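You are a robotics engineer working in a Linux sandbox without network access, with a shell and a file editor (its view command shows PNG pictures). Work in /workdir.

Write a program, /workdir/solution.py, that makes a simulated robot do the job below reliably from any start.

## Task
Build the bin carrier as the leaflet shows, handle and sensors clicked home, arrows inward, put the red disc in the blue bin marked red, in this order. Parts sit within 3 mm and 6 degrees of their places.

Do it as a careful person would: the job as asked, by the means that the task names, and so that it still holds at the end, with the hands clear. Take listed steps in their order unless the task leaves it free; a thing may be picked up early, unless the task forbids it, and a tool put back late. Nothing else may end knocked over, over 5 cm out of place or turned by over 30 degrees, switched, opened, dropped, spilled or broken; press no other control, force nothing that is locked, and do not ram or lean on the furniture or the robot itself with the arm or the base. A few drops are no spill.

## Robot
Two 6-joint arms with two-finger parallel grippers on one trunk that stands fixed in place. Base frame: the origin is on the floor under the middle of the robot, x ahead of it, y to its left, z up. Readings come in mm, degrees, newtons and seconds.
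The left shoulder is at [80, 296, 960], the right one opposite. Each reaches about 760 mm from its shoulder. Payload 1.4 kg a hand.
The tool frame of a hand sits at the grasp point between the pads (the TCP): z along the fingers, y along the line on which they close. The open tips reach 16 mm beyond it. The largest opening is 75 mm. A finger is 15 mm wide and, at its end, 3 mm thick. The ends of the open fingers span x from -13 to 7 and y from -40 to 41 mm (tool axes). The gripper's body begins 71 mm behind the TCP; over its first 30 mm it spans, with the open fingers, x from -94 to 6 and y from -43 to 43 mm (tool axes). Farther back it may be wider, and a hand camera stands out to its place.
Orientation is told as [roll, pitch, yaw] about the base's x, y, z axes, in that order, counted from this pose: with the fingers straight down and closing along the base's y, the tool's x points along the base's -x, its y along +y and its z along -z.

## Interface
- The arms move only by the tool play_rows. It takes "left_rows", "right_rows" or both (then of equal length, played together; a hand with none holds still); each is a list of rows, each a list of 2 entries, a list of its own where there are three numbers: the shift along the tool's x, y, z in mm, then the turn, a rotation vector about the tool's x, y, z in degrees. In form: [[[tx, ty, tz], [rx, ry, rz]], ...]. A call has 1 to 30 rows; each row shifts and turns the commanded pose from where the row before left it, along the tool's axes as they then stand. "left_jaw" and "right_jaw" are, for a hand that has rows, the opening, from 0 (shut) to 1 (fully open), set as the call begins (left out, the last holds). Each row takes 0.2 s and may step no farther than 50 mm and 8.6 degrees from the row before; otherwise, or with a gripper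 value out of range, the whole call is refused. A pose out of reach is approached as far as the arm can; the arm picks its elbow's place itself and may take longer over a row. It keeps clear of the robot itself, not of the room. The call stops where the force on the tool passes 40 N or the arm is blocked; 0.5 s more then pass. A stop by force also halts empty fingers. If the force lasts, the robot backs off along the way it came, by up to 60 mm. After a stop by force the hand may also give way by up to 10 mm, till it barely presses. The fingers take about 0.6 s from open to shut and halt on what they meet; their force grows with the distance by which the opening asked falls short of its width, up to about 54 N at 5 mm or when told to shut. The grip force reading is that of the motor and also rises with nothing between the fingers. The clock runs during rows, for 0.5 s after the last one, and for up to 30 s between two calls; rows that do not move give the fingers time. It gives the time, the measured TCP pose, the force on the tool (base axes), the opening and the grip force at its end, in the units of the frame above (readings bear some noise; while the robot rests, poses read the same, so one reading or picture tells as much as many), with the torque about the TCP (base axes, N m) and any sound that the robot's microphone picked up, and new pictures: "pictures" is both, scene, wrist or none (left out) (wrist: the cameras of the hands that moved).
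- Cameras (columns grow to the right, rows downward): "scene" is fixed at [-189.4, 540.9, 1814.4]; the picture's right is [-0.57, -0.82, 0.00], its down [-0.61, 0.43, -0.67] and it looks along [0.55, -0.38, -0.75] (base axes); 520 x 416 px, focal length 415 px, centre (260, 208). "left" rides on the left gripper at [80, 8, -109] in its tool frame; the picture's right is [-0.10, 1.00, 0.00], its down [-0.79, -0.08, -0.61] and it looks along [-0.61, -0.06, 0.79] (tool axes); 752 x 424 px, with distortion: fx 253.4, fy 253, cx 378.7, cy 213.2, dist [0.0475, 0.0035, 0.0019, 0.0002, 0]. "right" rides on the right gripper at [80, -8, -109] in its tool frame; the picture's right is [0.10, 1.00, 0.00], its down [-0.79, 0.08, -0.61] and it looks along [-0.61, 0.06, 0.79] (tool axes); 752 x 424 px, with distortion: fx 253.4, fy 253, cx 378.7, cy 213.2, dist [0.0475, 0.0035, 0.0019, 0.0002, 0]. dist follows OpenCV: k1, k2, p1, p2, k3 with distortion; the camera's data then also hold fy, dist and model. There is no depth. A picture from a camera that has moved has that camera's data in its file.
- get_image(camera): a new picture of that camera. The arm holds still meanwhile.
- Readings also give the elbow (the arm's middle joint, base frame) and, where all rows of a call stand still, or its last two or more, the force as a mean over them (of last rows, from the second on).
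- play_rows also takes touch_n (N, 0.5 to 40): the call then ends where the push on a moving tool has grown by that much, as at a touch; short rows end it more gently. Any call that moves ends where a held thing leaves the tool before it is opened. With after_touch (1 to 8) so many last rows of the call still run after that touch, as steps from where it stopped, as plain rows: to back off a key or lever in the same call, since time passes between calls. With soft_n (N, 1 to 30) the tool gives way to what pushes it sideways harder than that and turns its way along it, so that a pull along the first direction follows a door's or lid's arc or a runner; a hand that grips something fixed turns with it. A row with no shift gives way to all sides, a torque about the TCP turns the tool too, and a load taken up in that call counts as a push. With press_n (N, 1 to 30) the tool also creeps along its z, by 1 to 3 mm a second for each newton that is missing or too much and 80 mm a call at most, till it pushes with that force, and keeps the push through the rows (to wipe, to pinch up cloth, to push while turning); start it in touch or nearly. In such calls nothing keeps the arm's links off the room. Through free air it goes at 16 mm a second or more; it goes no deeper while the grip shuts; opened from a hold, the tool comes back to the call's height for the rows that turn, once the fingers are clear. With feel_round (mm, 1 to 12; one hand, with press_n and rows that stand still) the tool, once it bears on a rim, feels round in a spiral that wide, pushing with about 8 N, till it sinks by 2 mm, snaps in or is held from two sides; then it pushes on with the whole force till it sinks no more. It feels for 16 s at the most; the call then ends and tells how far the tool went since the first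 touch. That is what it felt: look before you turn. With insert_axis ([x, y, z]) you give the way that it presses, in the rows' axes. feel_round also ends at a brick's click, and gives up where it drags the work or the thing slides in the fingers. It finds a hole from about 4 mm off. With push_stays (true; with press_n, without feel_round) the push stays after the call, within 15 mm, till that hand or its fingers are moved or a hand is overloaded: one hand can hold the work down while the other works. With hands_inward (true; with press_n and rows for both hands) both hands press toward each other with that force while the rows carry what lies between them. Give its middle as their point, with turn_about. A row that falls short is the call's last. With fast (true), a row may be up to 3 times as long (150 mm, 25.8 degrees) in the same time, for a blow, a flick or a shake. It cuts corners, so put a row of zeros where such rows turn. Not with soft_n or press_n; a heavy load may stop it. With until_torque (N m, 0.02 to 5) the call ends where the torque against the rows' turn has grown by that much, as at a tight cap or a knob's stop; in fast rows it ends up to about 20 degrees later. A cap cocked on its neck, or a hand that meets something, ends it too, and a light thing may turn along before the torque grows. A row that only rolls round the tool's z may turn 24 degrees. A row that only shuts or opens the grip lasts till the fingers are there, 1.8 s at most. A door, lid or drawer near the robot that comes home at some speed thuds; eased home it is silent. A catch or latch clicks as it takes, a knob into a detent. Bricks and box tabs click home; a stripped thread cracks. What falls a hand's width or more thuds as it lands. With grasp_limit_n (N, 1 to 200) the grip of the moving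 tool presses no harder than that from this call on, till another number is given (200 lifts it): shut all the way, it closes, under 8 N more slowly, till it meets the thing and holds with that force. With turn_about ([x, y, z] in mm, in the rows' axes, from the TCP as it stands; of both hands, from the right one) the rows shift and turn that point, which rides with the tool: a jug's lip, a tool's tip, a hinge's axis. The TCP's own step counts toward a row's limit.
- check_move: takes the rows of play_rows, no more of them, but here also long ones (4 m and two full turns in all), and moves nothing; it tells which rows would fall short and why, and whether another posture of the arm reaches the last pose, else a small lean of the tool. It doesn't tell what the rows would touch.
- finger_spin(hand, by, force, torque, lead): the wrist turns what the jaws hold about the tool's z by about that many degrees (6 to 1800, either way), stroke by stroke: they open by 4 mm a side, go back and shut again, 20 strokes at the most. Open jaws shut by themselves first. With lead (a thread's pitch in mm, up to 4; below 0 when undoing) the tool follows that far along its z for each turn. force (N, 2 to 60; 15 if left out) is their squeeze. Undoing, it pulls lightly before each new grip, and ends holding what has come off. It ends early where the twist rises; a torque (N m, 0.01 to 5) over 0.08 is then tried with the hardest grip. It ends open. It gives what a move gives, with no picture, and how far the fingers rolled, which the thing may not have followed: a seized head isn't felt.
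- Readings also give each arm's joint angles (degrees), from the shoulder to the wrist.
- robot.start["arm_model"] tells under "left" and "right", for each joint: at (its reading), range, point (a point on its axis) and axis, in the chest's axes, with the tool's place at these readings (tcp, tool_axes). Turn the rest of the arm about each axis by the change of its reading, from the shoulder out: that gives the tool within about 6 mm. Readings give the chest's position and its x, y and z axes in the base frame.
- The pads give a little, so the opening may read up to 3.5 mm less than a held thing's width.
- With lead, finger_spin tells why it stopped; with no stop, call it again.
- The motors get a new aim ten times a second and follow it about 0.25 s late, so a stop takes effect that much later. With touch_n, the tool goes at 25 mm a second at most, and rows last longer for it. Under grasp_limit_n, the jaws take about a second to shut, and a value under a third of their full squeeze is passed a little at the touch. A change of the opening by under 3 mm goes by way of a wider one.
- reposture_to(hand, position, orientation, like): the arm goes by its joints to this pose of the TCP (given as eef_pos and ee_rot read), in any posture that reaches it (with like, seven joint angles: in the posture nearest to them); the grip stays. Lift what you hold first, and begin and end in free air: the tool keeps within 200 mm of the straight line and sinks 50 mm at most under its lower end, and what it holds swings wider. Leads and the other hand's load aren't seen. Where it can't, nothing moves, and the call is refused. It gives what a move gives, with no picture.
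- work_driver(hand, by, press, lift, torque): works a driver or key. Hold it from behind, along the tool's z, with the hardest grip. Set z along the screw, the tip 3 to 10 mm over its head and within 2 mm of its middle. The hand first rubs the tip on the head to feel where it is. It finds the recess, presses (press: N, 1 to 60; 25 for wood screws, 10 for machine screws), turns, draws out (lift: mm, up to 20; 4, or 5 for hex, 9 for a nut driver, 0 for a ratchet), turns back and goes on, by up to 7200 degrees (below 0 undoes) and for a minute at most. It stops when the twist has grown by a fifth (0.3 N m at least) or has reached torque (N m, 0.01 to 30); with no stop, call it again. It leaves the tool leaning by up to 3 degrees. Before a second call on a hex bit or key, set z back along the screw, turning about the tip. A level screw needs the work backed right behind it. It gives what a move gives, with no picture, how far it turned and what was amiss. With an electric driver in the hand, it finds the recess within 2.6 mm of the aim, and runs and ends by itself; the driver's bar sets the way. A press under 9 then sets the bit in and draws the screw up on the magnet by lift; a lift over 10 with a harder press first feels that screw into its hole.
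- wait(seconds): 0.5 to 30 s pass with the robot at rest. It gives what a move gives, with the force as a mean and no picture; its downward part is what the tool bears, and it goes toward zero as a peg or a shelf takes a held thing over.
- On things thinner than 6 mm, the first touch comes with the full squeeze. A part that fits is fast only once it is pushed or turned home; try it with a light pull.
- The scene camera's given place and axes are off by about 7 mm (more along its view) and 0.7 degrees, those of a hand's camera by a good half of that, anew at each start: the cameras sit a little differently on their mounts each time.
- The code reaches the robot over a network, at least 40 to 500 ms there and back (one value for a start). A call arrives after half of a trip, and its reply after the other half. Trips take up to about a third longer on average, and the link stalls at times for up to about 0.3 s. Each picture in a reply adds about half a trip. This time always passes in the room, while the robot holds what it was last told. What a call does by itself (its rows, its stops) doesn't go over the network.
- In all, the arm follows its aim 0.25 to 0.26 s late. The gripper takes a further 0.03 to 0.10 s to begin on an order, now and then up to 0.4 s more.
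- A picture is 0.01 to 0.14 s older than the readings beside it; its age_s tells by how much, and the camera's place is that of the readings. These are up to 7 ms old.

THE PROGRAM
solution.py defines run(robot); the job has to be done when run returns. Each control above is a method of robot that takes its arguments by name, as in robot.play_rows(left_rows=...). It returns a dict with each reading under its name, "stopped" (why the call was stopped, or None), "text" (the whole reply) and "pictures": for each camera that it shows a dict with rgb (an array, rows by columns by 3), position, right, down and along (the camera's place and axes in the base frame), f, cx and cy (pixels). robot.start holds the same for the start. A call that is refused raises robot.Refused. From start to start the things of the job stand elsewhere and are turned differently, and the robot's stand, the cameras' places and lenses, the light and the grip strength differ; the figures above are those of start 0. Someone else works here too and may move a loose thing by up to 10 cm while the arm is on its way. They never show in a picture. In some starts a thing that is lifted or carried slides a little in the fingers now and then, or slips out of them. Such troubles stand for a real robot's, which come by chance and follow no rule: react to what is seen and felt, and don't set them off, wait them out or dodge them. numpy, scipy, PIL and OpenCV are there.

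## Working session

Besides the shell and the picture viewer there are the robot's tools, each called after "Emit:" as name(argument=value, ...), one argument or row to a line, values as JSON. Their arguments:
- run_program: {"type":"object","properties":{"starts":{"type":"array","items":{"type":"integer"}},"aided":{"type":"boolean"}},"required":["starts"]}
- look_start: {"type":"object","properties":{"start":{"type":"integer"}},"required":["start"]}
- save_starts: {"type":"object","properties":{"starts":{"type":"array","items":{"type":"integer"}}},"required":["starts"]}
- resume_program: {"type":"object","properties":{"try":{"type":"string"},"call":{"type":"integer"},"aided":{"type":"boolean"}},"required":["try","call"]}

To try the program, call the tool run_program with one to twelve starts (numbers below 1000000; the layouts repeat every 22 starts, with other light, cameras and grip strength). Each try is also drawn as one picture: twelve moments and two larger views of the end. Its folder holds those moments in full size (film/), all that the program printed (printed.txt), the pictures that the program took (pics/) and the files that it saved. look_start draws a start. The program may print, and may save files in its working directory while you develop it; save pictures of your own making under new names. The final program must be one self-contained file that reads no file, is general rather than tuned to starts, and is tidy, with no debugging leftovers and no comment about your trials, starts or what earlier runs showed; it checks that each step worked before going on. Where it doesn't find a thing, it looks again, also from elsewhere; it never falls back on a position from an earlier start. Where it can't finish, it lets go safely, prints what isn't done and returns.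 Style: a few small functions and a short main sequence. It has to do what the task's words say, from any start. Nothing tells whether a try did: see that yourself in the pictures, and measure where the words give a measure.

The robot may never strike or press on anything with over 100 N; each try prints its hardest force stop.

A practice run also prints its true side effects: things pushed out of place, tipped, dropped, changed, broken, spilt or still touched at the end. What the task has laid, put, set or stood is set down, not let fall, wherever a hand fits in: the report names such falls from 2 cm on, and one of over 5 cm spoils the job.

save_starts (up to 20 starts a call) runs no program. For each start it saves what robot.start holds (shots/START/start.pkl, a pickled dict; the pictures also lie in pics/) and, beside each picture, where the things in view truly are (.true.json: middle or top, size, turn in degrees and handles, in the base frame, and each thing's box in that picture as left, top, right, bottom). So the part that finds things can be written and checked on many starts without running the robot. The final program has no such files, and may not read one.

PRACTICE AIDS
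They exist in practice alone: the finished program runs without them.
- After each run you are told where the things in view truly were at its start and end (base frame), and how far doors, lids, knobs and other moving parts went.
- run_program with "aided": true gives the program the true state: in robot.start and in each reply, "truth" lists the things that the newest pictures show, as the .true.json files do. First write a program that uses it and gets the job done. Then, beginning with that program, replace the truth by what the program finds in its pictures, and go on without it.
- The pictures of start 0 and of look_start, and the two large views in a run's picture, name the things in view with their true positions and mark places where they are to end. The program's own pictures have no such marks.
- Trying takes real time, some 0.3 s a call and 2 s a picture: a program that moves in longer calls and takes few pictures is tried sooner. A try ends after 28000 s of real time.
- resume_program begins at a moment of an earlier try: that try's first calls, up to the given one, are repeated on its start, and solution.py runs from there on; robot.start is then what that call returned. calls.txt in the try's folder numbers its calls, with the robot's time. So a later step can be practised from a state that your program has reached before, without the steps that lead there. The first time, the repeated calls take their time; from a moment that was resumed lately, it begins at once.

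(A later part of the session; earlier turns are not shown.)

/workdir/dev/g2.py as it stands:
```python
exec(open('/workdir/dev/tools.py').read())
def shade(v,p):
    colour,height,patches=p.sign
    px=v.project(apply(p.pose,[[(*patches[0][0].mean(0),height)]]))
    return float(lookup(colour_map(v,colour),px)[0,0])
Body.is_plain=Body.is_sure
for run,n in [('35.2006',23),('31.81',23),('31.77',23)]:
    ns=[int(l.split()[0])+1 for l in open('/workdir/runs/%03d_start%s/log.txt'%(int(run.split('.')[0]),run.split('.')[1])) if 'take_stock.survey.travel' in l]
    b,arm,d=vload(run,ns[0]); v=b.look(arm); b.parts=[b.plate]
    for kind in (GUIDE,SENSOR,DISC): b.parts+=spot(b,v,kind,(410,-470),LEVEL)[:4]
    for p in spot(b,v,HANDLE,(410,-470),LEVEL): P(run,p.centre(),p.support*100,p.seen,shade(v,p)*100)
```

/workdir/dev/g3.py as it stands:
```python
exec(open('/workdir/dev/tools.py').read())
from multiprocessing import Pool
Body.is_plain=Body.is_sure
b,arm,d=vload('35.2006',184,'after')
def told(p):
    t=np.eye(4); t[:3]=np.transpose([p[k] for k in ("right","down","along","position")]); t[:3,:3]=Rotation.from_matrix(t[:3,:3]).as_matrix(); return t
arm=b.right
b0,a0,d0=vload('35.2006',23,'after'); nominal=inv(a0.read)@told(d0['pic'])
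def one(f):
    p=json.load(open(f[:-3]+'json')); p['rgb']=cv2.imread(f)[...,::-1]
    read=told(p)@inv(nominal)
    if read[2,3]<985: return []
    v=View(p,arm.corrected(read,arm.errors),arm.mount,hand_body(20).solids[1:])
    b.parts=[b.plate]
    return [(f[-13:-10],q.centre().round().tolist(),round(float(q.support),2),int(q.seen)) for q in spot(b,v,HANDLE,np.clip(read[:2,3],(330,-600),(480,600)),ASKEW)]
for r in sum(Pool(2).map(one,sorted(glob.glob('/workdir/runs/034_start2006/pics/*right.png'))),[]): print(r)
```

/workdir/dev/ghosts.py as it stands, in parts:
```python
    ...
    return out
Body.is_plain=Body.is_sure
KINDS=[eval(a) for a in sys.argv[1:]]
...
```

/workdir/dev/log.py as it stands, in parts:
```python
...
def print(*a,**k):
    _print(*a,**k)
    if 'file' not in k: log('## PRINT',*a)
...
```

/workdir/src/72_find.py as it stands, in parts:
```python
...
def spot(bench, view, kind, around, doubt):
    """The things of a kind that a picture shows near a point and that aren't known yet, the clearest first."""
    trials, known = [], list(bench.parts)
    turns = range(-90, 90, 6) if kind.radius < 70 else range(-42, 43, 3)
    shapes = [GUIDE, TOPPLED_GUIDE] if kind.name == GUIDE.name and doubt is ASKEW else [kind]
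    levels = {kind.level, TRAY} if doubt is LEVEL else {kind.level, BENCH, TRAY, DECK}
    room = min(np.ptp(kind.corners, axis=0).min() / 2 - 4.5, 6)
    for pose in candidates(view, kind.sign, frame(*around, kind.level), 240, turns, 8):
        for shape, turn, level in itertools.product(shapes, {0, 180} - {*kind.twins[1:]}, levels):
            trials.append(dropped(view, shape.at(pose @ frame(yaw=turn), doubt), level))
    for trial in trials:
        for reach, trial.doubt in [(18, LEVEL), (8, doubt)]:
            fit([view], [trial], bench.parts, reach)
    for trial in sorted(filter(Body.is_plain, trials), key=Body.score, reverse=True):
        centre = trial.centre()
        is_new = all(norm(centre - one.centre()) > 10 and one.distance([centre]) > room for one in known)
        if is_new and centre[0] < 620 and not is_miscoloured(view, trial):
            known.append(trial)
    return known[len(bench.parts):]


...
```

```bash
cd /workdir && sed -i 's/Body.is_plain, trials/Part.is_plain, trials/' src/72_find.py && sed -i 's/Body.is_plain=/Part.is_plain=/' dev/ghosts.py dev/g2.py dev/g3.py && dev/mk.sh && grep -n 'is_plain\|proof' solution.py && python3 -c "import solution" && md5sum solution.py
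```

```text
284:    proof = 0.78     # how well its edges have to match to tell it from shadows and drawings
303:    def is_plain(self):
305:        return self.is_sure() and self.support + self.seen / 500 > self.proof
324:SENSOR = Part("sensor", sensor_shape(), proof=0.85, entry=6, play=0.5, snaps=True,
327:HANDLE = Part("handle", handle_shape(), proof=0.93, twins=(0, 180), entry=9, play=0.6, snaps=True,
332:DISC = Part("disc", disc_shape(), proof=0.68, level=888, twins=range(0, 360, 45), hover=50, slack=40, loose=True,
899:    for trial in sorted(filter(Part.is_plain, trials), key=Body.score, reverse=True):
7854c08b3a9984dd6b1c635b3f7128d0  solution.py
```

Emit:
run_program(
  starts=[2006,81],
)

```text
start 2006: the program ran to its end; ended at 850 s after 498 calls; force stops 0; side effects: none; picture: runs/036_start2006/film.png
truly, at the start (base frame, mm): carrier plate middle [523.0, -13.0, 876.0], turned -86.0 degrees; bin guide middle [389.0, -282.0, 866.0], turned -91.0 degrees; bin guide middle [388.0, -334.0, 866.0], turned -91.0 degrees; bin guide middle [387.0, -386.0, 866.0], turned -91.0 degrees; bin guide middle [386.0, -438.0, 866.0], turned -91.0 degrees; splash shield middle [567.0, 441.0, 906.0], turned -85.0 degrees; carrier bin middle [437.0, 567.0, 895.0], turned -85.0 degrees; carrier bin middle [450.0, 430.0, 895.0], turned -85.0 degrees; carrier bin middle [462.0, 294.0, 895.0], turned -85.0 degrees; bin sensor middle [340.0, -495.0, 865.0], turned -91.0 degrees; bin sensor middle [386.0, -495.0, 865.0], turned -91.0 degrees; bin sensor middle [432.0, -496.0, 865.0], turned -91.0 degrees; pull handle middle [384.0, -615.0, 876.0], turned -1.0 degrees; red disc middle [385.0, -559.0, 890.0], turned 89.0 degrees; blue bin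 marked red top [445.0, 567.0, 859.0], turned -85.0 degrees; guide parts tray middle [386.0, -447.0, 869.0], turned -91.0 degrees
truly, at the end (base frame, mm): carrier plate middle [392.0, -13.0, 876.0], turned -90.0 degrees; bin guide middle [402.0, 174.0, 872.0], turned -90.0 degrees; bin guide middle [402.0, 50.0, 872.0], turned -90.0 degrees; bin guide middle [402.0, -75.0, 872.0], turned -90.0 degrees; bin guide middle [402.0, -199.0, 872.0], turned -90.0 degrees; splash shield middle [479.0, -13.0, 912.0], turned 90.0 degrees; carrier bin middle [401.0, 111.0, 901.0], turned -90.0 degrees; carrier bin middle [403.0, -13.0, 901.0], turned -90.0 degrees; carrier bin middle [403.0, -137.0, 901.0], turned -90.0 degrees; bin sensor middle [325.0, -13.0, 871.0], turned -89.0 degrees; bin sensor middle [325.0, 111.0, 871.0], turned -89.0 degrees; bin sensor middle [325.0, -137.0, 871.0], turned -89.0 degrees; pull handle middle [301.0, -13.0, 882.0], turned 90.0 degrees; red disc middle [399.0, 113.0, 867.0], turned -164.0 degrees; blue bin marked red top [409.0, 111.0, 865.0], turned -90.0 degrees; guide parts tray middle [386.0, -447.0, 869.0], turned -91.0 degrees

start 81: the program ran to its end; ended at 935 s after 566 calls; force stops 0; side effects: none; picture: runs/036_start81/film.png
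truly, at the start (base frame, mm): carrier plate middle [461.0, -19.0, 876.0], turned -86.0 degrees; bin guide middle [390.0, -289.0, 866.0], turned -92.0 degrees; bin guide middle [388.0, -341.0, 866.0], turned -92.0 degrees; bin guide middle [387.0, -393.0, 866.0], turned -92.0 degrees; bin guide middle [386.0, -445.0, 866.0], turned -92.0 degrees; splash shield middle [549.0, 417.0, 906.0], turned -87.0 degrees; carrier bin middle [425.0, 549.0, 895.0], turned -87.0 degrees; carrier bin middle [431.0, 412.0, 895.0], turned -87.0 degrees; carrier bin middle [437.0, 275.0, 895.0], turned -87.0 degrees; bin sensor middle [338.0, -501.0, 865.0], turned -92.0 degrees; bin sensor middle [384.0, -502.0, 865.0], turned -92.0 degrees; bin sensor middle [430.0, -503.0, 865.0], turned -92.0 degrees; pull handle middle [381.0, -622.0, 876.0], turned -2.0 degrees; red disc middle [382.0, -566.0, 890.0], turned 88.0 degrees; blue bin marked red top [432.0, 549.0, 859.0], turned -87.0 degrees; guide parts tray middle [385.0, -454.0, 869.0], turned -92.0 degrees
truly, at the end (base frame, mm): carrier plate middle [391.0, -18.0, 876.0], turned -90.0 degrees; bin guide middle [401.0, 169.0, 872.0], turned -90.0 degrees; bin guide middle [401.0, 45.0, 872.0], turned -90.0 degrees; bin guide middle [401.0, -80.0, 872.0], turned -90.0 degrees; bin guide middle [401.0, -204.0, 872.0], turned -90.0 degrees; splash shield middle [479.0, -18.0, 912.0], turned 90.0 degrees; carrier bin middle [400.0, 106.0, 901.0], turned -90.0 degrees; carrier bin middle [401.0, -17.0, 901.0], turned -90.0 degrees; carrier bin middle [402.0, -142.0, 901.0], turned -90.0 degrees; bin sensor middle [324.0, 106.0, 871.0], turned -89.0 degrees; bin sensor middle [324.0, -18.0, 871.0], turned -89.0 degrees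; bin sensor middle [324.0, -142.0, 871.0], turned -89.0 degrees; pull handle middle [300.0, -18.0, 882.0], turned 90.0 degrees; red disc middle [399.0, 106.0, 867.0], turned 158.0 degrees; blue bin marked red top [407.0, 106.0, 865.0], turned -90.0 degrees; guide parts tray middle [385.0, -454.0, 869.0], turned -92.0 degrees
Trying the guide again: stopped in row 10 (right hand): the held thing left the tool; the commanded pose is now the measured one
```

```bash
cd /workdir && cp -r src dev/src_v11
```

```text
(no output)
```

Emit:
run_program(
  starts=[3014,3015,3016,3017,3018,3019,3020,3021,3022,3023],
)

```text
start 3014: the program ran to its end; ended at 1161 s after 733 calls; force stops 0; side effects: none; picture: runs/037_start3014/film.png
truly, at the start (base frame, mm): carrier plate middle [512.0, -5.0, 876.0], turned -90.0 degrees; bin guide middle [407.0, -293.0, 866.0], turned -88.0 degrees; bin guide middle [409.0, -345.0, 866.0], turned -88.0 degrees; bin guide middle [411.0, -397.0, 866.0], turned -88.0 degrees; bin guide middle [413.0, -449.0, 866.0], turned -88.0 degrees; splash shield middle [552.0, 432.0, 906.0], turned -90.0 degrees; carrier bin middle [434.0, 569.0, 895.0], turned -90.0 degrees; carrier bin middle [435.0, 432.0, 895.0], turned -90.0 degrees; carrier bin middle [435.0, 295.0, 895.0], turned -90.0 degrees; bin sensor middle [369.0, -508.0, 865.0], turned -88.0 degrees; bin sensor middle [415.0, -506.0, 865.0], turned -88.0 degrees; bin sensor middle [461.0, -505.0, 865.0], turned -88.0 degrees; pull handle middle [419.0, -626.0, 876.0], turned 2.0 degrees; red disc middle [417.0, -570.0, 890.0], turned 92.0 degrees; blue bin marked red top [442.0, 569.0, 859.0], turned -90.0 degrees; guide parts tray middle [413.0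, -458.0, 869.0], turned -88.0 degrees
truly, at the end (base frame, mm): carrier plate middle [387.0, -6.0, 876.0], turned -90.0 degrees; bin guide middle [397.0, 180.0, 872.0], turned -89.0 degrees; bin guide middle [397.0, 56.0, 872.0], turned -90.0 degrees; bin guide middle [398.0, -68.0, 872.0], turned -90.0 degrees; bin guide middle [398.0, -192.0, 872.0], turned -90.0 degrees; splash shield middle [475.0, -7.0, 912.0], turned 90.0 degrees; carrier bin middle [397.0, 119.0, 901.0], turned -89.0 degrees; carrier bin middle [396.0, -8.0, 901.0], turned -90.0 degrees; carrier bin middle [396.0, -129.0, 901.0], turned -90.0 degrees; bin sensor middle [320.0, 118.0, 871.0], turned -88.0 degrees; bin sensor middle [320.0, -6.0, 871.0], turned -90.0 degrees; bin sensor middle [320.0, -130.0, 871.0], turned -91.0 degrees; pull handle middle [296.0, -6.0, 882.0], turned 90.0 degrees; red disc middle [392.0, 116.0, 867.0], turned -157.0 degrees; blue bin marked red top [405.0, 119.0, 865.0], turned -89.0 degrees; guide parts tray middle [413.0, -458.0, 869.0], turned -88.0 degrees
Trying the white bin again: the left hand does not get there
Trying the white bin again: the left hand does not get there

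start 3015: the program ran to its end; ended at 896 s after 521 calls; force stops 1, the hardest at 40 N; side effects: none; picture: runs/037_start3015/film.png
truly, at the start (base frame, mm): carrier plate middle [531.0, -15.0, 876.0], turned -86.0 degrees; bin guide middle [411.0, -286.0, 866.0], turned -95.0 degrees; bin guide middle [407.0, -338.0, 866.0], turned -95.0 degrees; bin guide middle [403.0, -390.0, 866.0], turned -95.0 degrees; bin guide middle [399.0, -442.0, 866.0], turned -95.0 degrees; splash shield middle [569.0, 417.0, 906.0], turned -92.0 degrees; carrier bin middle [456.0, 558.0, 895.0], turned -92.0 degrees; carrier bin middle [451.0, 421.0, 895.0], turned -92.0 degrees; carrier bin middle [447.0, 284.0, 895.0], turned -92.0 degrees; bin sensor middle [348.0, -495.0, 865.0], turned -95.0 degrees; bin sensor middle [394.0, -499.0, 865.0], turned -95.0 degrees; bin sensor middle [440.0, -502.0, 865.0], turned -95.0 degrees; pull handle middle [385.0, -618.0, 876.0], turned -5.0 degrees; red disc middle [389.0, -563.0, 890.0], turned 85.0 degrees; blue bin marked red top [464.0, 558.0, 859.0], turned -92.0 degrees; guide parts tray middle [398.0, -451.0, 869.0], turned -95.0 degrees
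truly, at the end (base frame, mm): carrier plate middle [408.0, -15.0, 876.0], turned -90.0 degrees; bin guide middle [417.0, 172.0, 872.0], turned -90.0 degrees; bin guide middle [417.0, 48.0, 872.0], turned -90.0 degrees; bin guide middle [418.0, -77.0, 872.0], turned -90.0 degrees; bin guide middle [419.0, -200.0, 872.0], turned -90.0 degrees; splash shield middle [495.0, -14.0, 912.0], turned 90.0 degrees; carrier bin middle [416.0, 109.0, 901.0], turned -90.0 degrees; carrier bin middle [418.0, -16.0, 901.0], turned -90.0 degrees; carrier bin middle [418.0, -138.0, 901.0], turned -89.0 degrees; bin sensor middle [340.0, 109.0, 871.0], turned -88.0 degrees; bin sensor middle [341.0, -15.0, 871.0], turned -89.0 degrees; bin sensor middle [341.0, -139.0, 871.0], turned -90.0 degrees; pull handle middle [316.0, -15.0, 883.0], turned 90.0 degrees; red disc middle [415.0, 113.0, 867.0], turned -178.0 degrees; blue bin marked red top [423.0, 109.0, 865.0], turned -90.0 degrees; guide parts tray middle [398.0, -451.0, 869.0], turned -95.0 degrees

start 3016: the program ran to its end; ended at 788 s after 481 calls; force stops 0; side effects: none; picture: runs/037_start3016/film.png
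truly, at the start (base frame, mm): carrier plate middle [538.0, -13.0, 876.0], turned -94.0 degrees; bin guide middle [415.0, -278.0, 866.0], turned -93.0 degrees; bin guide middle [413.0, -329.0, 866.0], turned -93.0 degrees; bin guide middle [410.0, -381.0, 866.0], turned -93.0 degrees; bin guide middle [408.0, -433.0, 866.0], turned -93.0 degrees; splash shield middle [557.0, 440.0, 906.0], turned -84.0 degrees; carrier bin middle [426.0, 564.0, 895.0], turned -84.0 degrees; carrier bin middle [440.0, 427.0, 895.0], turned -84.0 degrees; carrier bin middle [454.0, 291.0, 895.0], turned -84.0 degrees; bin sensor middle [359.0, -488.0, 865.0], turned -93.0 degrees; bin sensor middle [405.0, -490.0, 865.0], turned -93.0 degrees; bin sensor middle [451.0, -493.0, 865.0], turned -93.0 degrees; pull handle middle [399.0, -610.0, 876.0], turned -3.0 degrees; red disc middle [402.0, -554.0, 890.0], turned 87.0 degrees; blue bin marked red top [434.0, 564.0, 859.0], turned -84.0 degrees; guide parts tray middle [407.0, -442.0, 869.0], turned -93.0 degrees
truly, at the end (base frame, mm): carrier plate middle [397.0, -14.0, 876.0], turned -90.0 degrees; bin guide middle [406.0, 173.0, 872.0], turned -90.0 degrees; bin guide middle [407.0, 48.0, 872.0], turned -90.0 degrees; bin guide middle [408.0, -75.0, 872.0], turned -90.0 degrees; bin guide middle [408.0, -200.0, 872.0], turned -90.0 degrees; splash shield middle [485.0, -14.0, 912.0], turned 90.0 degrees; carrier bin middle [405.0, 111.0, 901.0], turned -90.0 degrees; carrier bin middle [406.0, -12.0, 901.0], turned -90.0 degrees; carrier bin middle [407.0, -136.0, 901.0], turned -89.0 degrees; bin sensor middle [329.0, 110.0, 871.0], turned -90.0 degrees; bin sensor middle [330.0, -14.0, 871.0], turned -90.0 degrees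; bin sensor middle [331.0, -138.0, 871.0], turned -91.0 degrees; pull handle middle [306.0, -14.0, 883.0], turned 91.0 degrees; red disc middle [405.0, 111.0, 867.0], turned 158.0 degrees; blue bin marked red top [413.0, 111.0, 865.0], turned -90.0 degrees; guide parts tray middle [407.0, -442.0, 869.0], turned -93.0 degrees

start 3017: the program ran to its end; ended at 842 s after 467 calls; force stops 0; side effects: none; picture: runs/037_start3017/film.png
truly, at the start (base frame, mm): carrier plate middle [483.0, -11.0, 876.0], turned -97.0 degrees; bin guide middle [385.0, -274.0, 866.0], turned -89.0 degrees; bin guide middle [386.0, -326.0, 866.0], turned -89.0 degrees; bin guide middle [387.0, -378.0, 866.0], turned -89.0 degrees; bin guide middle [387.0, -430.0, 866.0], turned -89.0 degrees; splash shield middle [557.0, 435.0, 906.0], turned -89.0 degrees; carrier bin middle [438.0, 571.0, 895.0], turned -89.0 degrees; carrier bin middle [439.0, 434.0, 895.0], turned -89.0 degrees; carrier bin middle [440.0, 297.0, 895.0], turned -89.0 degrees; bin sensor middle [342.0, -487.0, 865.0], turned -89.0 degrees; bin sensor middle [388.0, -487.0, 865.0], turned -89.0 degrees; bin sensor middle [434.0, -486.0, 865.0], turned -89.0 degrees; pull handle middle [390.0, -607.0, 876.0], turned 1.0 degrees; red disc middle [389.0, -551.0, 890.0], turned 91.0 degrees; blue bin marked red top [445.0, 571.0, 859.0], turned -89.0 degrees; guide parts tray middle [387.0, -439.0, 869.0], turned -89.0 degrees
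truly, at the end (base frame, mm): carrier plate middle [387.0, -11.0, 876.0], turned -90.0 degrees; bin guide middle [397.0, 175.0, 872.0], turned -90.0 degrees; bin guide middle [397.0, 51.0, 872.0], turned -90.0 degrees; bin guide middle [396.0, -73.0, 872.0], turned -90.0 degrees; bin guide middle [396.0, -197.0, 872.0], turned -90.0 degrees; splash shield middle [475.0, -12.0, 912.0], turned 90.0 degrees; carrier bin middle [398.0, 114.0, 901.0], turned -90.0 degrees; carrier bin middle [397.0, -10.0, 901.0], turned -90.0 degrees; carrier bin middle [396.0, -134.0, 901.0], turned -90.0 degrees; bin sensor middle [319.0, -135.0, 871.0], turned -90.0 degrees; bin sensor middle [320.0, 113.0, 871.0], turned -90.0 degrees; bin sensor middle [320.0, -11.0, 871.0], turned -90.0 degrees; pull handle middle [296.0, -11.0, 882.0], turned 90.0 degrees; red disc middle [395.0, 117.0, 867.0], turned -170.0 degrees; blue bin marked red top [405.0, 114.0, 865.0], turned -90.0 degrees; guide parts tray middle [387.0, -439.0, 869.0], turned -89.0 degrees

start 3018: the program ran to its end; ended at 766 s after 481 calls; force stops 0; side effects: none; picture: runs/037_start3018/film.png
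truly, at the start (base frame, mm): carrier plate middle [523.0, -13.0, 876.0], turned -86.0 degrees; bin guide middle [389.0, -282.0, 866.0], turned -91.0 degrees; bin guide middle [388.0, -334.0, 866.0], turned -91.0 degrees; bin guide middle [387.0, -386.0, 866.0], turned -91.0 degrees; bin guide middle [386.0, -438.0, 866.0], turned -91.0 degrees; splash shield middle [567.0, 441.0, 906.0], turned -85.0 degrees; carrier bin middle [437.0, 567.0, 895.0], turned -85.0 degrees; carrier bin middle [450.0, 430.0, 895.0], turned -85.0 degrees; carrier bin middle [462.0, 294.0, 895.0], turned -85.0 degrees; bin sensor middle [340.0, -495.0, 865.0], turned -91.0 degrees; bin sensor middle [386.0, -495.0, 865.0], turned -91.0 degrees; bin sensor middle [432.0, -496.0, 865.0], turned -91.0 degrees; pull handle middle [384.0, -615.0, 876.0], turned -1.0 degrees; red disc middle [385.0, -559.0, 890.0], turned 89.0 degrees; blue bin marked red top [445.0, 567.0, 859.0], turned -85.0 degrees; guide parts tray middle [386.0, -447.0, 869.0], turned -91.0 degrees
truly, at the end (base frame, mm): carrier plate middle [390.0, -13.0, 876.0], turned -90.0 degrees; bin guide middle [399.0, 173.0, 872.0], turned -90.0 degrees; bin guide middle [399.0, 49.0, 872.0], turned -90.0 degrees; bin guide middle [400.0, -75.0, 872.0], turned -90.0 degrees; bin guide middle [400.0, -199.0, 872.0], turned -90.0 degrees; splash shield middle [477.0, -13.0, 912.0], turned 90.0 degrees; carrier bin middle [400.0, 112.0, 901.0], turned -90.0 degrees; carrier bin middle [400.0, -12.0, 901.0], turned -90.0 degrees; carrier bin middle [400.0, -136.0, 901.0], turned -90.0 degrees; bin sensor middle [322.0, -13.0, 871.0], turned -90.0 degrees; bin sensor middle [322.0, 111.0, 871.0], turned -90.0 degrees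; bin sensor middle [323.0, -137.0, 871.0], turned -91.0 degrees; pull handle middle [299.0, -13.0, 882.0], turned 90.0 degrees; red disc middle [399.0, 112.0, 867.0], turned 161.0 degrees; blue bin marked red top [407.0, 112.0, 865.0], turned -90.0 degrees; guide parts tray middle [386.0, -447.0, 869.0], turned -91.0 degrees

start 3019: the program ran to its end; ended at 840 s after 461 calls; force stops 0; side effects: none; picture: runs/037_start3019/film.png
truly, at the start (base frame, mm): carrier plate middle [491.0, -26.0, 876.0], turned -90.0 degrees; bin guide middle [397.0, -301.0, 866.0], turned -89.0 degrees; bin guide middle [398.0, -353.0, 866.0], turned -89.0 degrees; bin guide middle [398.0, -405.0, 866.0], turned -89.0 degrees; bin guide middle [399.0, -457.0, 866.0], turned -89.0 degrees; splash shield middle [547.0, 434.0, 906.0], turned -92.0 degrees; carrier bin middle [434.0, 575.0, 895.0], turned -92.0 degrees; carrier bin middle [430.0, 438.0, 895.0], turned -92.0 degrees; carrier bin middle [425.0, 301.0, 895.0], turned -92.0 degrees; bin sensor middle [354.0, -514.0, 865.0], turned -89.0 degrees; bin sensor middle [400.0, -514.0, 865.0], turned -89.0 degrees; bin sensor middle [446.0, -513.0, 865.0], turned -89.0 degrees; pull handle middle [402.0, -634.0, 876.0], turned 1.0 degrees; red disc middle [401.0, -578.0, 890.0], turned 91.0 degrees; blue bin marked red top [442.0, 575.0, 859.0], turned -92.0 degrees; guide parts tray middle [399.0, -466.0, 869.0], turned -89.0 degrees
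truly, at the end (base frame, mm): carrier plate middle [386.0, -19.0, 876.0], turned -90.0 degrees; bin guide middle [395.0, 167.0, 872.0], turned -89.0 degrees; bin guide middle [396.0, 43.0, 872.0], turned -90.0 degrees; bin guide middle [397.0, -81.0, 872.0], turned -90.0 degrees; bin guide middle [398.0, -205.0, 872.0], turned -90.0 degrees; splash shield middle [474.0, -19.0, 912.0], turned 90.0 degrees; carrier bin middle [396.0, 104.0, 901.0], turned -89.0 degrees; carrier bin middle [397.0, -19.0, 901.0], turned -89.0 degrees; carrier bin middle [397.0, -142.0, 901.0], turned -89.0 degrees; bin sensor middle [319.0, -19.0, 871.0], turned -89.0 degrees; bin sensor middle [318.0, 105.0, 871.0], turned -89.0 degrees; bin sensor middle [320.0, -143.0, 871.0], turned -89.0 degrees; pull handle middle [296.0, -20.0, 882.0], turned 91.0 degrees; red disc middle [393.0, 107.0, 867.0], turned -160.0 degrees; blue bin marked red top [404.0, 105.0, 865.0], turned -89.0 degrees; guide parts tray middle [399.0, -465.0, 869.0], turned -89.0 degrees

start 3020: the program ran to its end; ended at 1050 s after 607 calls; force stops 1, the hardest at 40 N; side effects: none; picture: runs/037_start3020/film.png
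truly, at the start (base frame, mm): carrier plate middle [457.0, -19.0, 876.0], turned -86.0 degrees; bin guide middle [392.0, -278.0, 866.0], turned -90.0 degrees; bin guide middle [391.0, -330.0, 866.0], turned -90.0 degrees; bin guide middle [391.0, -382.0, 866.0], turned -90.0 degrees; bin guide middle [391.0, -434.0, 866.0], turned -90.0 degrees; splash shield middle [585.0, 416.0, 906.0], turned -89.0 degrees; carrier bin middle [464.0, 550.0, 895.0], turned -89.0 degrees; carrier bin middle [467.0, 413.0, 895.0], turned -89.0 degrees; carrier bin middle [470.0, 276.0, 895.0], turned -89.0 degrees; bin sensor middle [345.0, -491.0, 865.0], turned -90.0 degrees; bin sensor middle [391.0, -491.0, 865.0], turned -90.0 degrees; bin sensor middle [437.0, -491.0, 865.0], turned -90.0 degrees; pull handle middle [391.0, -611.0, 876.0], turned 0.0 degrees; red disc middle [391.0, -555.0, 890.0], turned 90.0 degrees; blue bin marked red top [471.0, 550.0, 859.0], turned -89.0 degrees; guide parts tray middle [391.0, -443.0, 869.0], turned -90.0 degrees
truly, at the end (base frame, mm): carrier plate middle [404.0, -15.0, 876.0], turned -89.0 degrees; bin guide middle [412.0, 172.0, 872.0], turned -89.0 degrees; bin guide middle [413.0, 47.0, 872.0], turned -89.0 degrees; bin guide middle [415.0, -77.0, 872.0], turned -89.0 degrees; bin guide middle [416.0, -201.0, 872.0], turned -89.0 degrees; splash shield middle [492.0, -14.0, 912.0], turned 91.0 degrees; carrier bin middle [415.0, 108.0, 901.0], turned -90.0 degrees; carrier bin middle [415.0, -15.0, 901.0], turned -89.0 degrees; carrier bin middle [416.0, -139.0, 901.0], turned -89.0 degrees; bin sensor middle [338.0, -139.0, 871.0], turned -90.0 degrees; bin sensor middle [336.0, 108.0, 871.0], turned -90.0 degrees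; bin sensor middle [337.0, -16.0, 871.0], turned -89.0 degrees; pull handle middle [313.0, -16.0, 882.0], turned 91.0 degrees; red disc middle [412.0, 108.0, 867.0], turned 176.0 degrees; blue bin marked red top [422.0, 108.0, 865.0], turned -90.0 degrees; guide parts tray middle [391.0, -443.0, 869.0], turned -90.0 degrees

start 3021: the program ran to its end; ended at 800 s after 494 calls; force stops 0; side effects: none; picture: runs/037_start3021/film.png
truly, at the start (base frame, mm): carrier plate middle [535.0, -16.0, 876.0], turned -92.0 degrees; bin guide middle [413.0, -283.0, 866.0], turned -96.0 degrees; bin guide middle [408.0, -335.0, 866.0], turned -96.0 degrees; bin guide middle [403.0, -386.0, 866.0], turned -96.0 degrees; bin guide middle [398.0, -438.0, 866.0], turned -96.0 degrees; splash shield middle [562.0, 436.0, 906.0], turned -90.0 degrees; carrier bin middle [444.0, 574.0, 895.0], turned -90.0 degrees; carrier bin middle [444.0, 437.0, 895.0], turned -90.0 degrees; carrier bin middle [443.0, 300.0, 895.0], turned -90.0 degrees; bin sensor middle [347.0, -490.0, 865.0], turned -96.0 degrees; bin sensor middle [393.0, -495.0, 865.0], turned -96.0 degrees; bin sensor middle [438.0, -499.0, 865.0], turned -96.0 degrees; pull handle middle [381.0, -614.0, 876.0], turned -6.0 degrees; red disc middle [386.0, -559.0, 890.0], turned 84.0 degrees; blue bin marked red top [452.0, 574.0, 859.0], turned -90.0 degrees; guide parts tray middle [397.0, -447.0, 869.0], turned -96.0 degrees
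truly, at the end (base frame, mm): carrier plate middle [404.0, -14.0, 876.0], turned -92.0 degrees; bin guide middle [419.0, 171.0, 872.0], turned -91.0 degrees; bin guide middle [416.0, 47.0, 872.0], turned -91.0 degrees; bin guide middle [412.0, -76.0, 872.0], turned -92.0 degrees; bin guide middle [408.0, -201.0, 872.0], turned -92.0 degrees; splash shield middle [492.0, -18.0, 912.0], turned 88.0 degrees; carrier bin middle [419.0, 108.0, 901.0], turned -91.0 degrees; carrier bin middle [415.0, -14.0, 901.0], turned -92.0 degrees; carrier bin middle [409.0, -139.0, 901.0], turned -92.0 degrees; bin sensor middle [341.0, 112.0, 871.0], turned -90.0 degrees; bin sensor middle [337.0, -12.0, 871.0], turned -91.0 degrees; bin sensor middle [333.0, -136.0, 871.0], turned -91.0 degrees; pull handle middle [313.0, -12.0, 882.0], turned 89.0 degrees; red disc middle [422.0, 113.0, 867.0], turned 177.0 degrees; blue bin marked red top [426.0, 108.0, 865.0], turned -91.0 degrees; guide parts tray middle [397.0, -447.0, 869.0], turned -96.0 degrees
Trying the guide again: the guide is not where it was
Trying the guide again: the sensor has been moved

start 3022: the program ran to its end; ended at 876 s after 487 calls; force stops 0; side effects: none; picture: runs/037_start3022/film.png
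truly, at the start (base frame, mm): carrier plate middle [456.0, 1.0, 876.0], turned -89.0 degrees; bin guide middle [407.0, -267.0, 866.0], turned -88.0 degrees; bin guide middle [409.0, -319.0, 866.0], turned -88.0 degrees; bin guide middle [411.0, -371.0, 866.0], turned -88.0 degrees; bin guide middle [413.0, -423.0, 866.0], turned -88.0 degrees; splash shield middle [553.0, 435.0, 906.0], turned -87.0 degrees; carrier bin middle [427.0, 566.0, 895.0], turned -87.0 degrees; carrier bin middle [435.0, 429.0, 895.0], turned -87.0 degrees; carrier bin middle [443.0, 292.0, 895.0], turned -87.0 degrees; pull handle middle [420.0, -600.0, 876.0], turned 2.0 degrees; guide parts tray middle [413.0, -432.0, 869.0], turned -88.0 degrees; top machine drawer middle [429.0, -545.0, 692.0], slid to 0.0 (shut 0.0, open 360.0); bin kit tray middle [465.0, 430.0, 866.0], turned -87.0 degrees; carrier leaflet middle [612.0, -468.0, 983.0], turned -89.0 degrees; lower machine drawer middle [429.0, -545.0, 526.0], slid to 0.0 (shut 0.0, open 360.0)
truly, at the end (base frame, mm): carrier plate middle [407.0, -5.0, 876.0], turned -89.0 degrees; bin guide middle [415.0, 181.0, 872.0], turned -89.0 degrees; bin guide middle [416.0, 57.0, 872.0], turned -89.0 degrees; bin guide middle [418.0, -67.0, 872.0], turned -89.0 degrees; bin guide middle [420.0, -191.0, 872.0], turned -89.0 degrees; splash shield middle [496.0, -4.0, 912.0], turned 91.0 degrees; carrier bin middle [417.0, 118.0, 901.0], turned -89.0 degrees; carrier bin middle [419.0, -4.0, 901.0], turned -89.0 degrees; carrier bin middle [419.0, -128.0, 901.0], turned -89.0 degrees; bin sensor middle [342.0, -130.0, 871.0], turned -89.0 degrees; bin sensor middle [338.0, 118.0, 871.0], turned -89.0 degrees; bin sensor middle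 [340.0, -6.0, 871.0], turned -89.0 degrees; pull handle middle [316.0, -6.0, 883.0], turned 91.0 degrees; red disc middle [419.0, 125.0, 867.0], turned -164.0 degrees; blue bin marked red top [424.0, 118.0, 865.0], turned -89.0 degrees; guide parts tray middle [413.0, -432.0, 869.0], turned -88.0 degrees
truly, parts that move: top machine drawer slides from 0 (shut) to 360 (open) mm: 0 at the start, 0 to 0 on the way, 0 at the end; lower machine drawer slides from 0 (shut) to 360 (open) mm: 0 at the start, 0 to 0 on the way, 0 at the end; bin drawer slides from 0 (shut) to 170 (open) mm: 0 at the start, 0 to 0 on the way, 0 at the end; second cupboard door turns from 0 (shut) to 110 (open) degrees: 0 at the start, 0 to 0 on the way, 0 at the end

start 3023: the program ran to its end; ended at 819 s after 497 calls; force stops 0; side effects: none; picture: runs/037_start3023/film.png
truly, at the start (base frame, mm): carrier plate middle [524.0, -6.0, 876.0], turned -92.0 degrees; bin guide middle [416.0, -290.0, 866.0], turned -91.0 degrees; bin guide middle [416.0, -342.0, 866.0], turned -91.0 degrees; bin guide middle [415.0, -394.0, 866.0], turned -91.0 degrees; bin guide middle [414.0, -446.0, 866.0], turned -91.0 degrees; splash shield middle [563.0, 417.0, 906.0], turned -90.0 degrees; carrier bin middle [447.0, 555.0, 895.0], turned -90.0 degrees; carrier bin middle [446.0, 418.0, 895.0], turned -90.0 degrees; carrier bin middle [445.0, 281.0, 895.0], turned -90.0 degrees; bin sensor middle [367.0, -502.0, 865.0], turned -91.0 degrees; bin sensor middle [413.0, -503.0, 865.0], turned -91.0 degrees; bin sensor middle [459.0, -504.0, 865.0], turned -91.0 degrees; pull handle middle [411.0, -623.0, 876.0], turned -1.0 degrees; red disc middle [412.0, -567.0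, 890.0], turned 89.0 degrees; blue bin marked red top [454.0, 555.0, 859.0], turned -90.0 degrees; guide parts tray middle [414.0, -455.0, 869.0], turned -91.0 degrees
truly, at the end (base frame, mm): carrier plate middle [403.0, -7.0, 876.0], turned -90.0 degrees; bin guide middle [413.0, 179.0, 872.0], turned -90.0 degrees; bin guide middle [413.0, 55.0, 872.0], turned -90.0 degrees; bin guide middle [413.0, -69.0, 872.0], turned -90.0 degrees; bin guide middle [413.0, -193.0, 872.0], turned -90.0 degrees; splash shield middle [490.0, -8.0, 912.0], turned 90.0 degrees; carrier bin middle [413.0, 116.0, 901.0], turned -90.0 degrees; carrier bin middle [413.0, -6.0, 901.0], turned -90.0 degrees; carrier bin middle [413.0, -131.0, 901.0], turned -90.0 degrees; bin sensor middle [336.0, 117.0, 871.0], turned -89.0 degrees; bin sensor middle [335.0, -7.0, 871.0], turned -90.0 degrees; bin sensor middle [335.0, -131.0, 871.0], turned -90.0 degrees; pull handle middle [312.0, -7.0, 882.0], turned 90.0 degrees; red disc middle [415.0, 119.0, 867.0], turned 161.0 degrees; blue bin marked red top [420.0, 116.0, 865.0], turned -90.0 degrees; guide parts tray middle [414.0, -455.0, 869.0], turned -91.0 degrees
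```

View /workdir/runs/037_start3014/film.png

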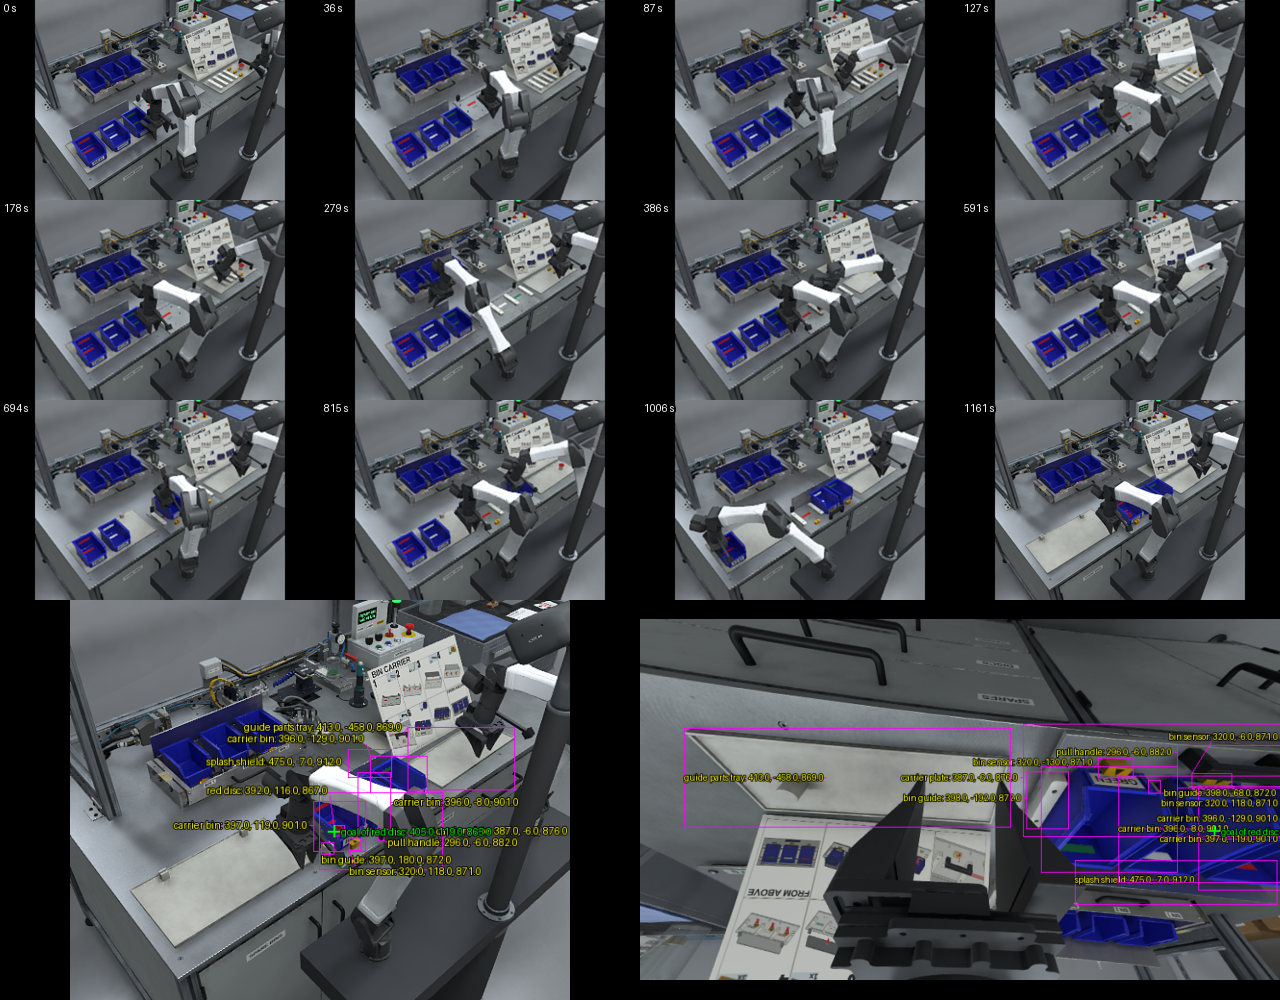

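```bash
cd /workdir && python3 - <<'E'
import cv2,glob,numpy as np,json
fs=sorted(glob.glob('/workdir/runs/037_start3014/pics/*.png'))
fs=[f for f in fs if int(f.split('/')[-1][:3])>400]
print(len(fs),[f.split('/')[-1][:5] for f in fs])
ims=[]
for f in fs[:42]:
    im=cv2.resize(cv2.imread(f)[::-1,::-1],None,fx=.35,fy=.35,interpolation=cv2.INTER_AREA); im=(255*(im/255)**.7).astype(np.uint8)
    cv2.putText(im,f.split('/')[-1][:5],(3,14),0,.5,(0,255,255),1); ims.append(im)
while len(ims)%6: ims.append(ims[0]*0)
cv2.imwrite('/workdir/pics/a.png',np.vstack([np.hstack(ims[i:i+6]) for i in range(0,len(ims),6)]))
E
```

```text
74 ['406_r', '415_r', '423_r', '433_r', '441_r', '452_r', '455_r', '462_r', '464_r', '466_r', '469_r', '480_r', '484_l', '489_l', '491_l', '497_l', '499_l', '505_l', '516_l', '521_r', '527_r', '529_r', '531_r', '534_r', '542_r', '552_r', '555_r', '561_r', '563_r', '565_r', '568_r', '577_r', '585_r', '588_r', '594_r', '596_r', '598_r', '601_r', '610_r', '619_r', '623_l', '628_l', '630_l', '649_l', '652_l', '660_l', '662_l', '667_l', '670_l', '679_l', '688_l', '691_l', '698_l', '700_l', '703_l', '706_l', '714_l', '721_l', '725_r', '732_r', '735_r', '737_r', '748_r', '751_l', '754_r', '756_r', '758_r', '764_l', '769_l', '771_l', '773_l', '776_l', '782_l', '792_l']
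```

View /workdir/pics/a.png

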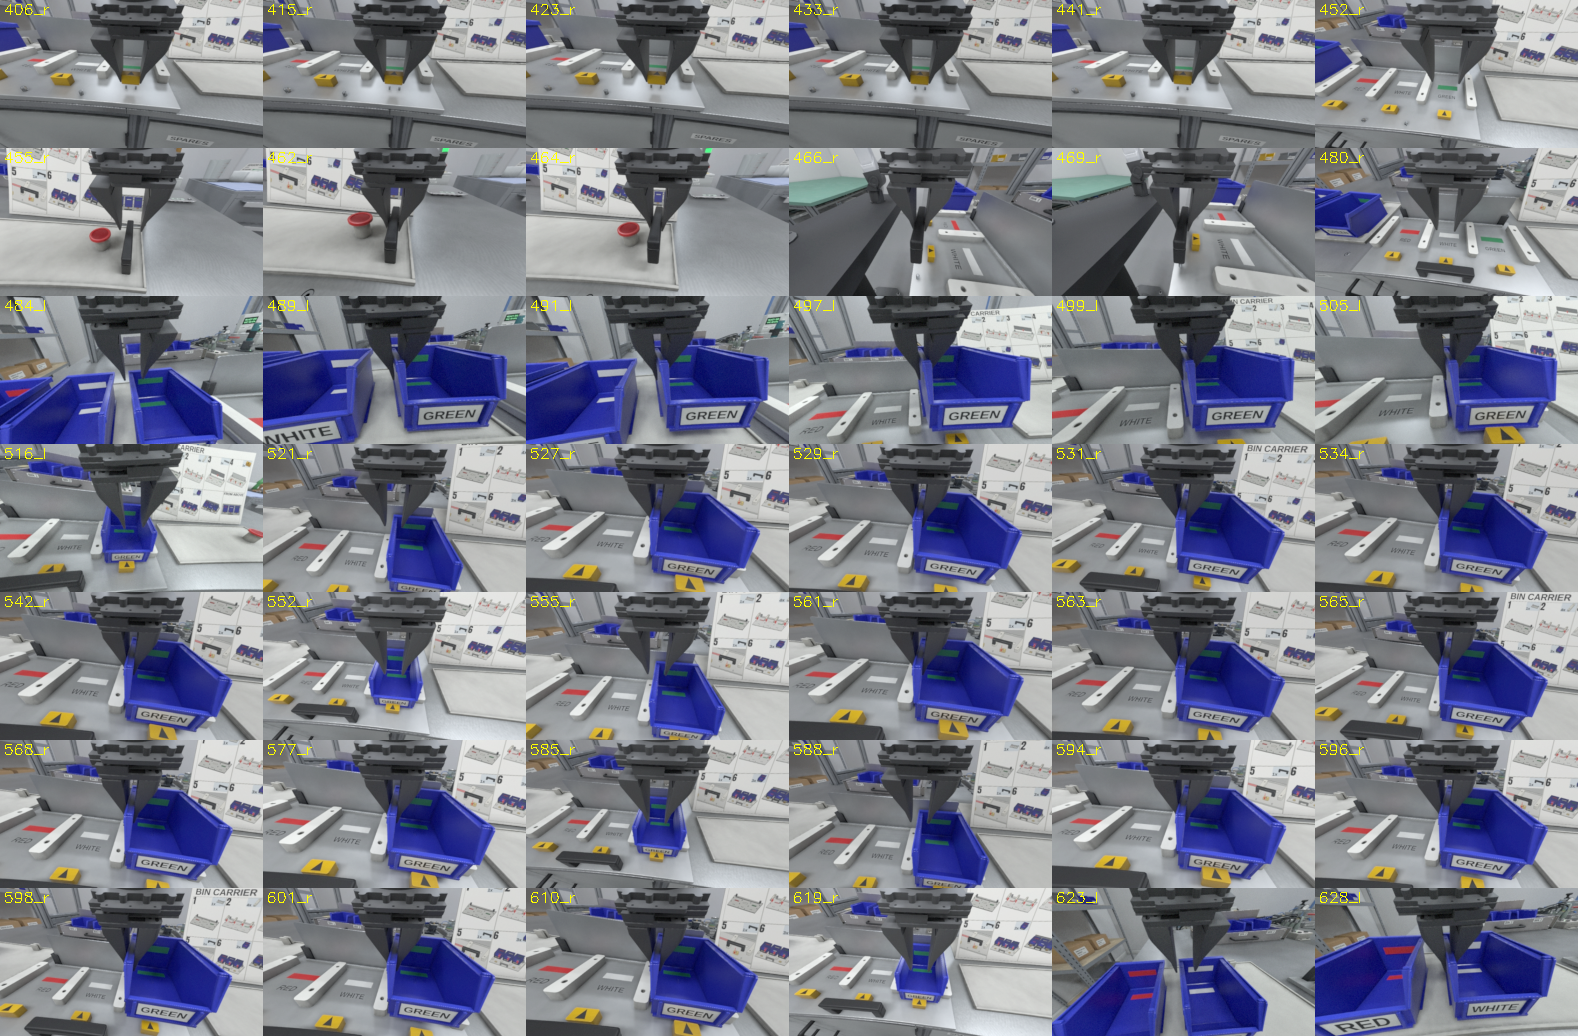

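```bash
cd /workdir && python3 - <<'E'
import cv2,glob,numpy as np,json
ims=[]
for n in (623,628,630,649,652,660,662,667):
    f='/workdir/runs/037_start3014/pics/%d_left.png'%n
    j=json.load(open(f[:-3]+'json')); print(n,j['position'],j['along'],j['right'])
    im=cv2.resize(cv2.imread(f)[::-1,::-1],None,fx=.5,fy=.5,interpolation=cv2.INTER_AREA); im=(255*(im/255)**.7).astype(np.uint8)
    cv2.putText(im,str(n),(3,14),0,.5,(0,255,255),1); ims.append(im)
cv2.imwrite('/workdir/pics/a.png',np.vstack([np.hstack(ims[i:i+4]) for i in range(0,len(ims),4)]))
E
sed -n 570,615p runs/037_start3014/calls.txt | cut -c1-100 | tr '\n' ';'
```

```text
623 [320.0, 488.7, 1041.6] [0.8429, -0.0937, -0.5299] [0.1328, 0.9905, 0.036]
628 [310.8, 490.9, 983.6] [0.8511, -0.0974, -0.5161] [0.139, 0.9894, 0.0425]
630 [311.0, 489.9, 1004.3] [0.8482, -0.0999, -0.5203] [0.1406, 0.9893, 0.0393]
649 [348.5, 364.4, 1118.7] [0.7708, -0.0908, -0.6306] [0.1423, 0.9893, 0.0316]
652 [326.0, 487.3, 1044.3] [0.8411, -0.0934, -0.5328] [0.1496, 0.9867, 0.0632]
660 [329.9, 492.0, 986.0] [0.8301, -0.1154, -0.5456] [0.1552, 0.9875, 0.0274]
662 [329.3, 490.5, 1010.6] [0.8364, -0.1172, -0.5354] [0.1583, 0.9869, 0.0312]
667 [248.4, 58.8, 1057.7] [0.8303, -0.1229, -0.5435] [0.1421, 0.9898, -0.0068]
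570 894.1 s play_rows;571 895.5 s play_rows;572 896.7 s play_rows;573 897.5 s play_rows;574 899.1 s play_rows;575 899.9 s play_rows;576 902.6 s play_rows;577 905.0 s play_rows;578 907.0 s play_rows;579 909.0 s play_rows;580 910.8 s play_rows;581 916.1 s play_rows;582 917.4 s play_rows;583 918.8 s play_rows;584 920.0 s play_rows;585 921.2 s play_rows;586 922.5 s play_rows;587 923.7 s play_rows;588 925.7 s play_rows;589 926.5 s play_rows;590 927.7 s play_rows;591 929.3 s play_rows;592 932.0 s play_rows;593 932.8 s play_rows;594 936.8 s play_rows;595 939.0 s play_rows;596 939.8 s play_rows;597 941.0 s play_rows;598 941.8 s play_rows;599 943.0 s play_rows;600 943.8 s play_rows;601 944.6 s play_rows;602 945.4 s play_rows;603 946.6 s play_rows;604 947.4 s play_rows;605 949.0 s play_rows;606 949.8 s play_rows;607 952.5 s play_rows;608 954.9 s play_rows;609 957.2 s play_rows;610 958.0 s play_rows;611 959.9 s play_rows;612 960.7 s play_rows;613 961.5 s play_rows;614 963.6 s play_rows;615 965.8 s play_rows;
```

View /workdir/pics/a.png

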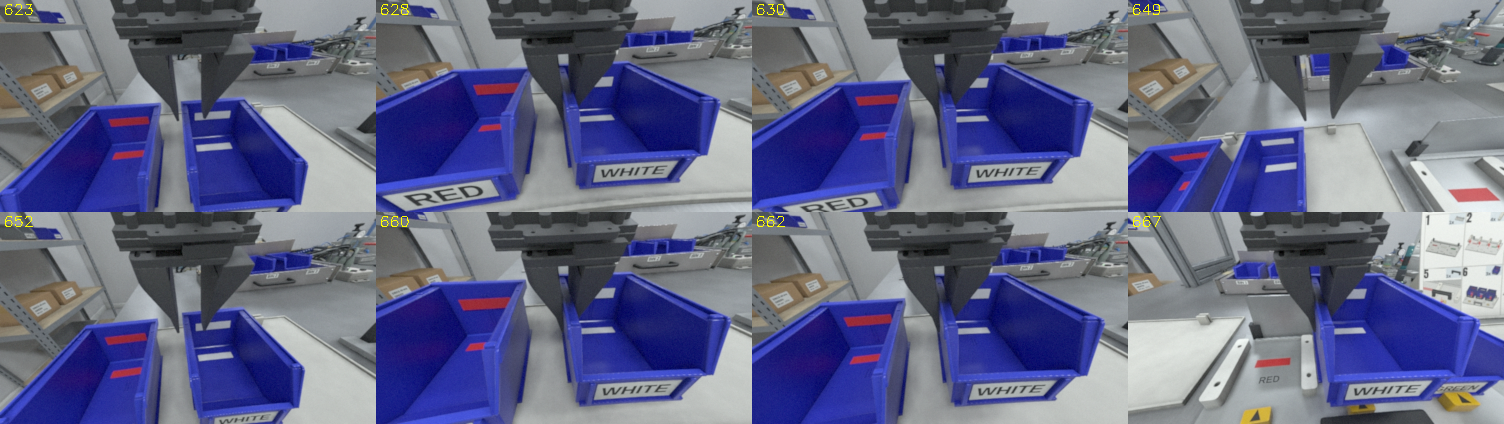

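```bash
cd /workdir && cat > solution.py <<'E'
def run(robot):
    print("\n".join(t for t in robot.start["text"].splitlines() if not t.startswith(("right", "chest"))))
E
```

```text
(no output)
```

Emit:
resume_program(
  try="037_start3014",
  call=577,
)

```text
start 3014: the program ran to its end; ended at 905 s after 0 calls; force stops 0; side effects: bc bin white is still touched; picture: runs/038_start3014/film.png
truly, at the start (base frame, mm): carrier plate middle [512.0, -5.0, 876.0], turned -90.0 degrees; bin guide middle [407.0, -293.0, 866.0], turned -88.0 degrees; bin guide middle [409.0, -345.0, 866.0], turned -88.0 degrees; bin guide middle [411.0, -397.0, 866.0], turned -88.0 degrees; bin guide middle [413.0, -449.0, 866.0], turned -88.0 degrees; splash shield middle [552.0, 432.0, 906.0], turned -90.0 degrees; carrier bin middle [434.0, 569.0, 895.0], turned -90.0 degrees; carrier bin middle [435.0, 432.0, 895.0], turned -90.0 degrees; carrier bin middle [435.0, 295.0, 895.0], turned -90.0 degrees; bin sensor middle [369.0, -508.0, 865.0], turned -88.0 degrees; bin sensor middle [415.0, -506.0, 865.0], turned -88.0 degrees; bin sensor middle [461.0, -505.0, 865.0], turned -88.0 degrees; pull handle middle [419.0, -626.0, 876.0], turned 2.0 degrees; red disc middle [417.0, -570.0, 890.0], turned 92.0 degrees; blue bin marked red top [442.0, 569.0, 859.0], turned -90.0 degrees; guide parts tray middle [413.0, -458.0, 869.0], turned -88.0 degrees
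truly, at the end (base frame, mm): carrier plate middle [387.0, -6.0, 876.0], turned -90.0 degrees; bin guide middle [397.0, 180.0, 872.0], turned -89.0 degrees; bin guide middle [397.0, 56.0, 872.0], turned -90.0 degrees; bin guide middle [397.0, -68.0, 872.0], turned -90.0 degrees; bin guide middle [398.0, -192.0, 872.0], turned -90.0 degrees; splash shield middle [475.0, -7.0, 912.0], turned 90.0 degrees; carrier bin middle [434.0, 569.0, 895.0], turned -90.0 degrees; carrier bin middle [371.0, 211.0, 941.0], turned -88.0 degrees; carrier bin middle [396.0, -129.0, 901.0], turned -90.0 degrees; bin sensor middle [320.0, 118.0, 871.0], turned -88.0 degrees; bin sensor middle [320.0, -6.0, 871.0], turned -90.0 degrees; bin sensor middle [320.0, -130.0, 871.0], turned -91.0 degrees; pull handle middle [296.0, -6.0, 882.0], turned 90.0 degrees; red disc middle [417.0, -570.0, 890.0], turned 92.0 degrees; blue bin marked red top [442.0, 569.0, 859.0], turned -90.0 degrees; guide parts tray middle [413.0, -458.0, 869.0], turned -88.0 degrees
time_s: 905.0
left_eef_pos: [359.3, 227.5, 989.3]
left_ee_rot: [13.6, -22.2, -5.9]
left_ft_force: [-1.0, 11.5, 2.4]
left_ft_torque: [0.68, 0.0, -0.2]
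left_gripper_width: 10.0
left_grip_force: 53.9
left_joint angles: [21.7, 0.2, 0.0, 103.0, 58.9, 109.1, 15.5]
left_elbow: [80.2, 292.1, 1224.0]
left joints allow a turn about the tool's z of: [150.0, -100.0]
```

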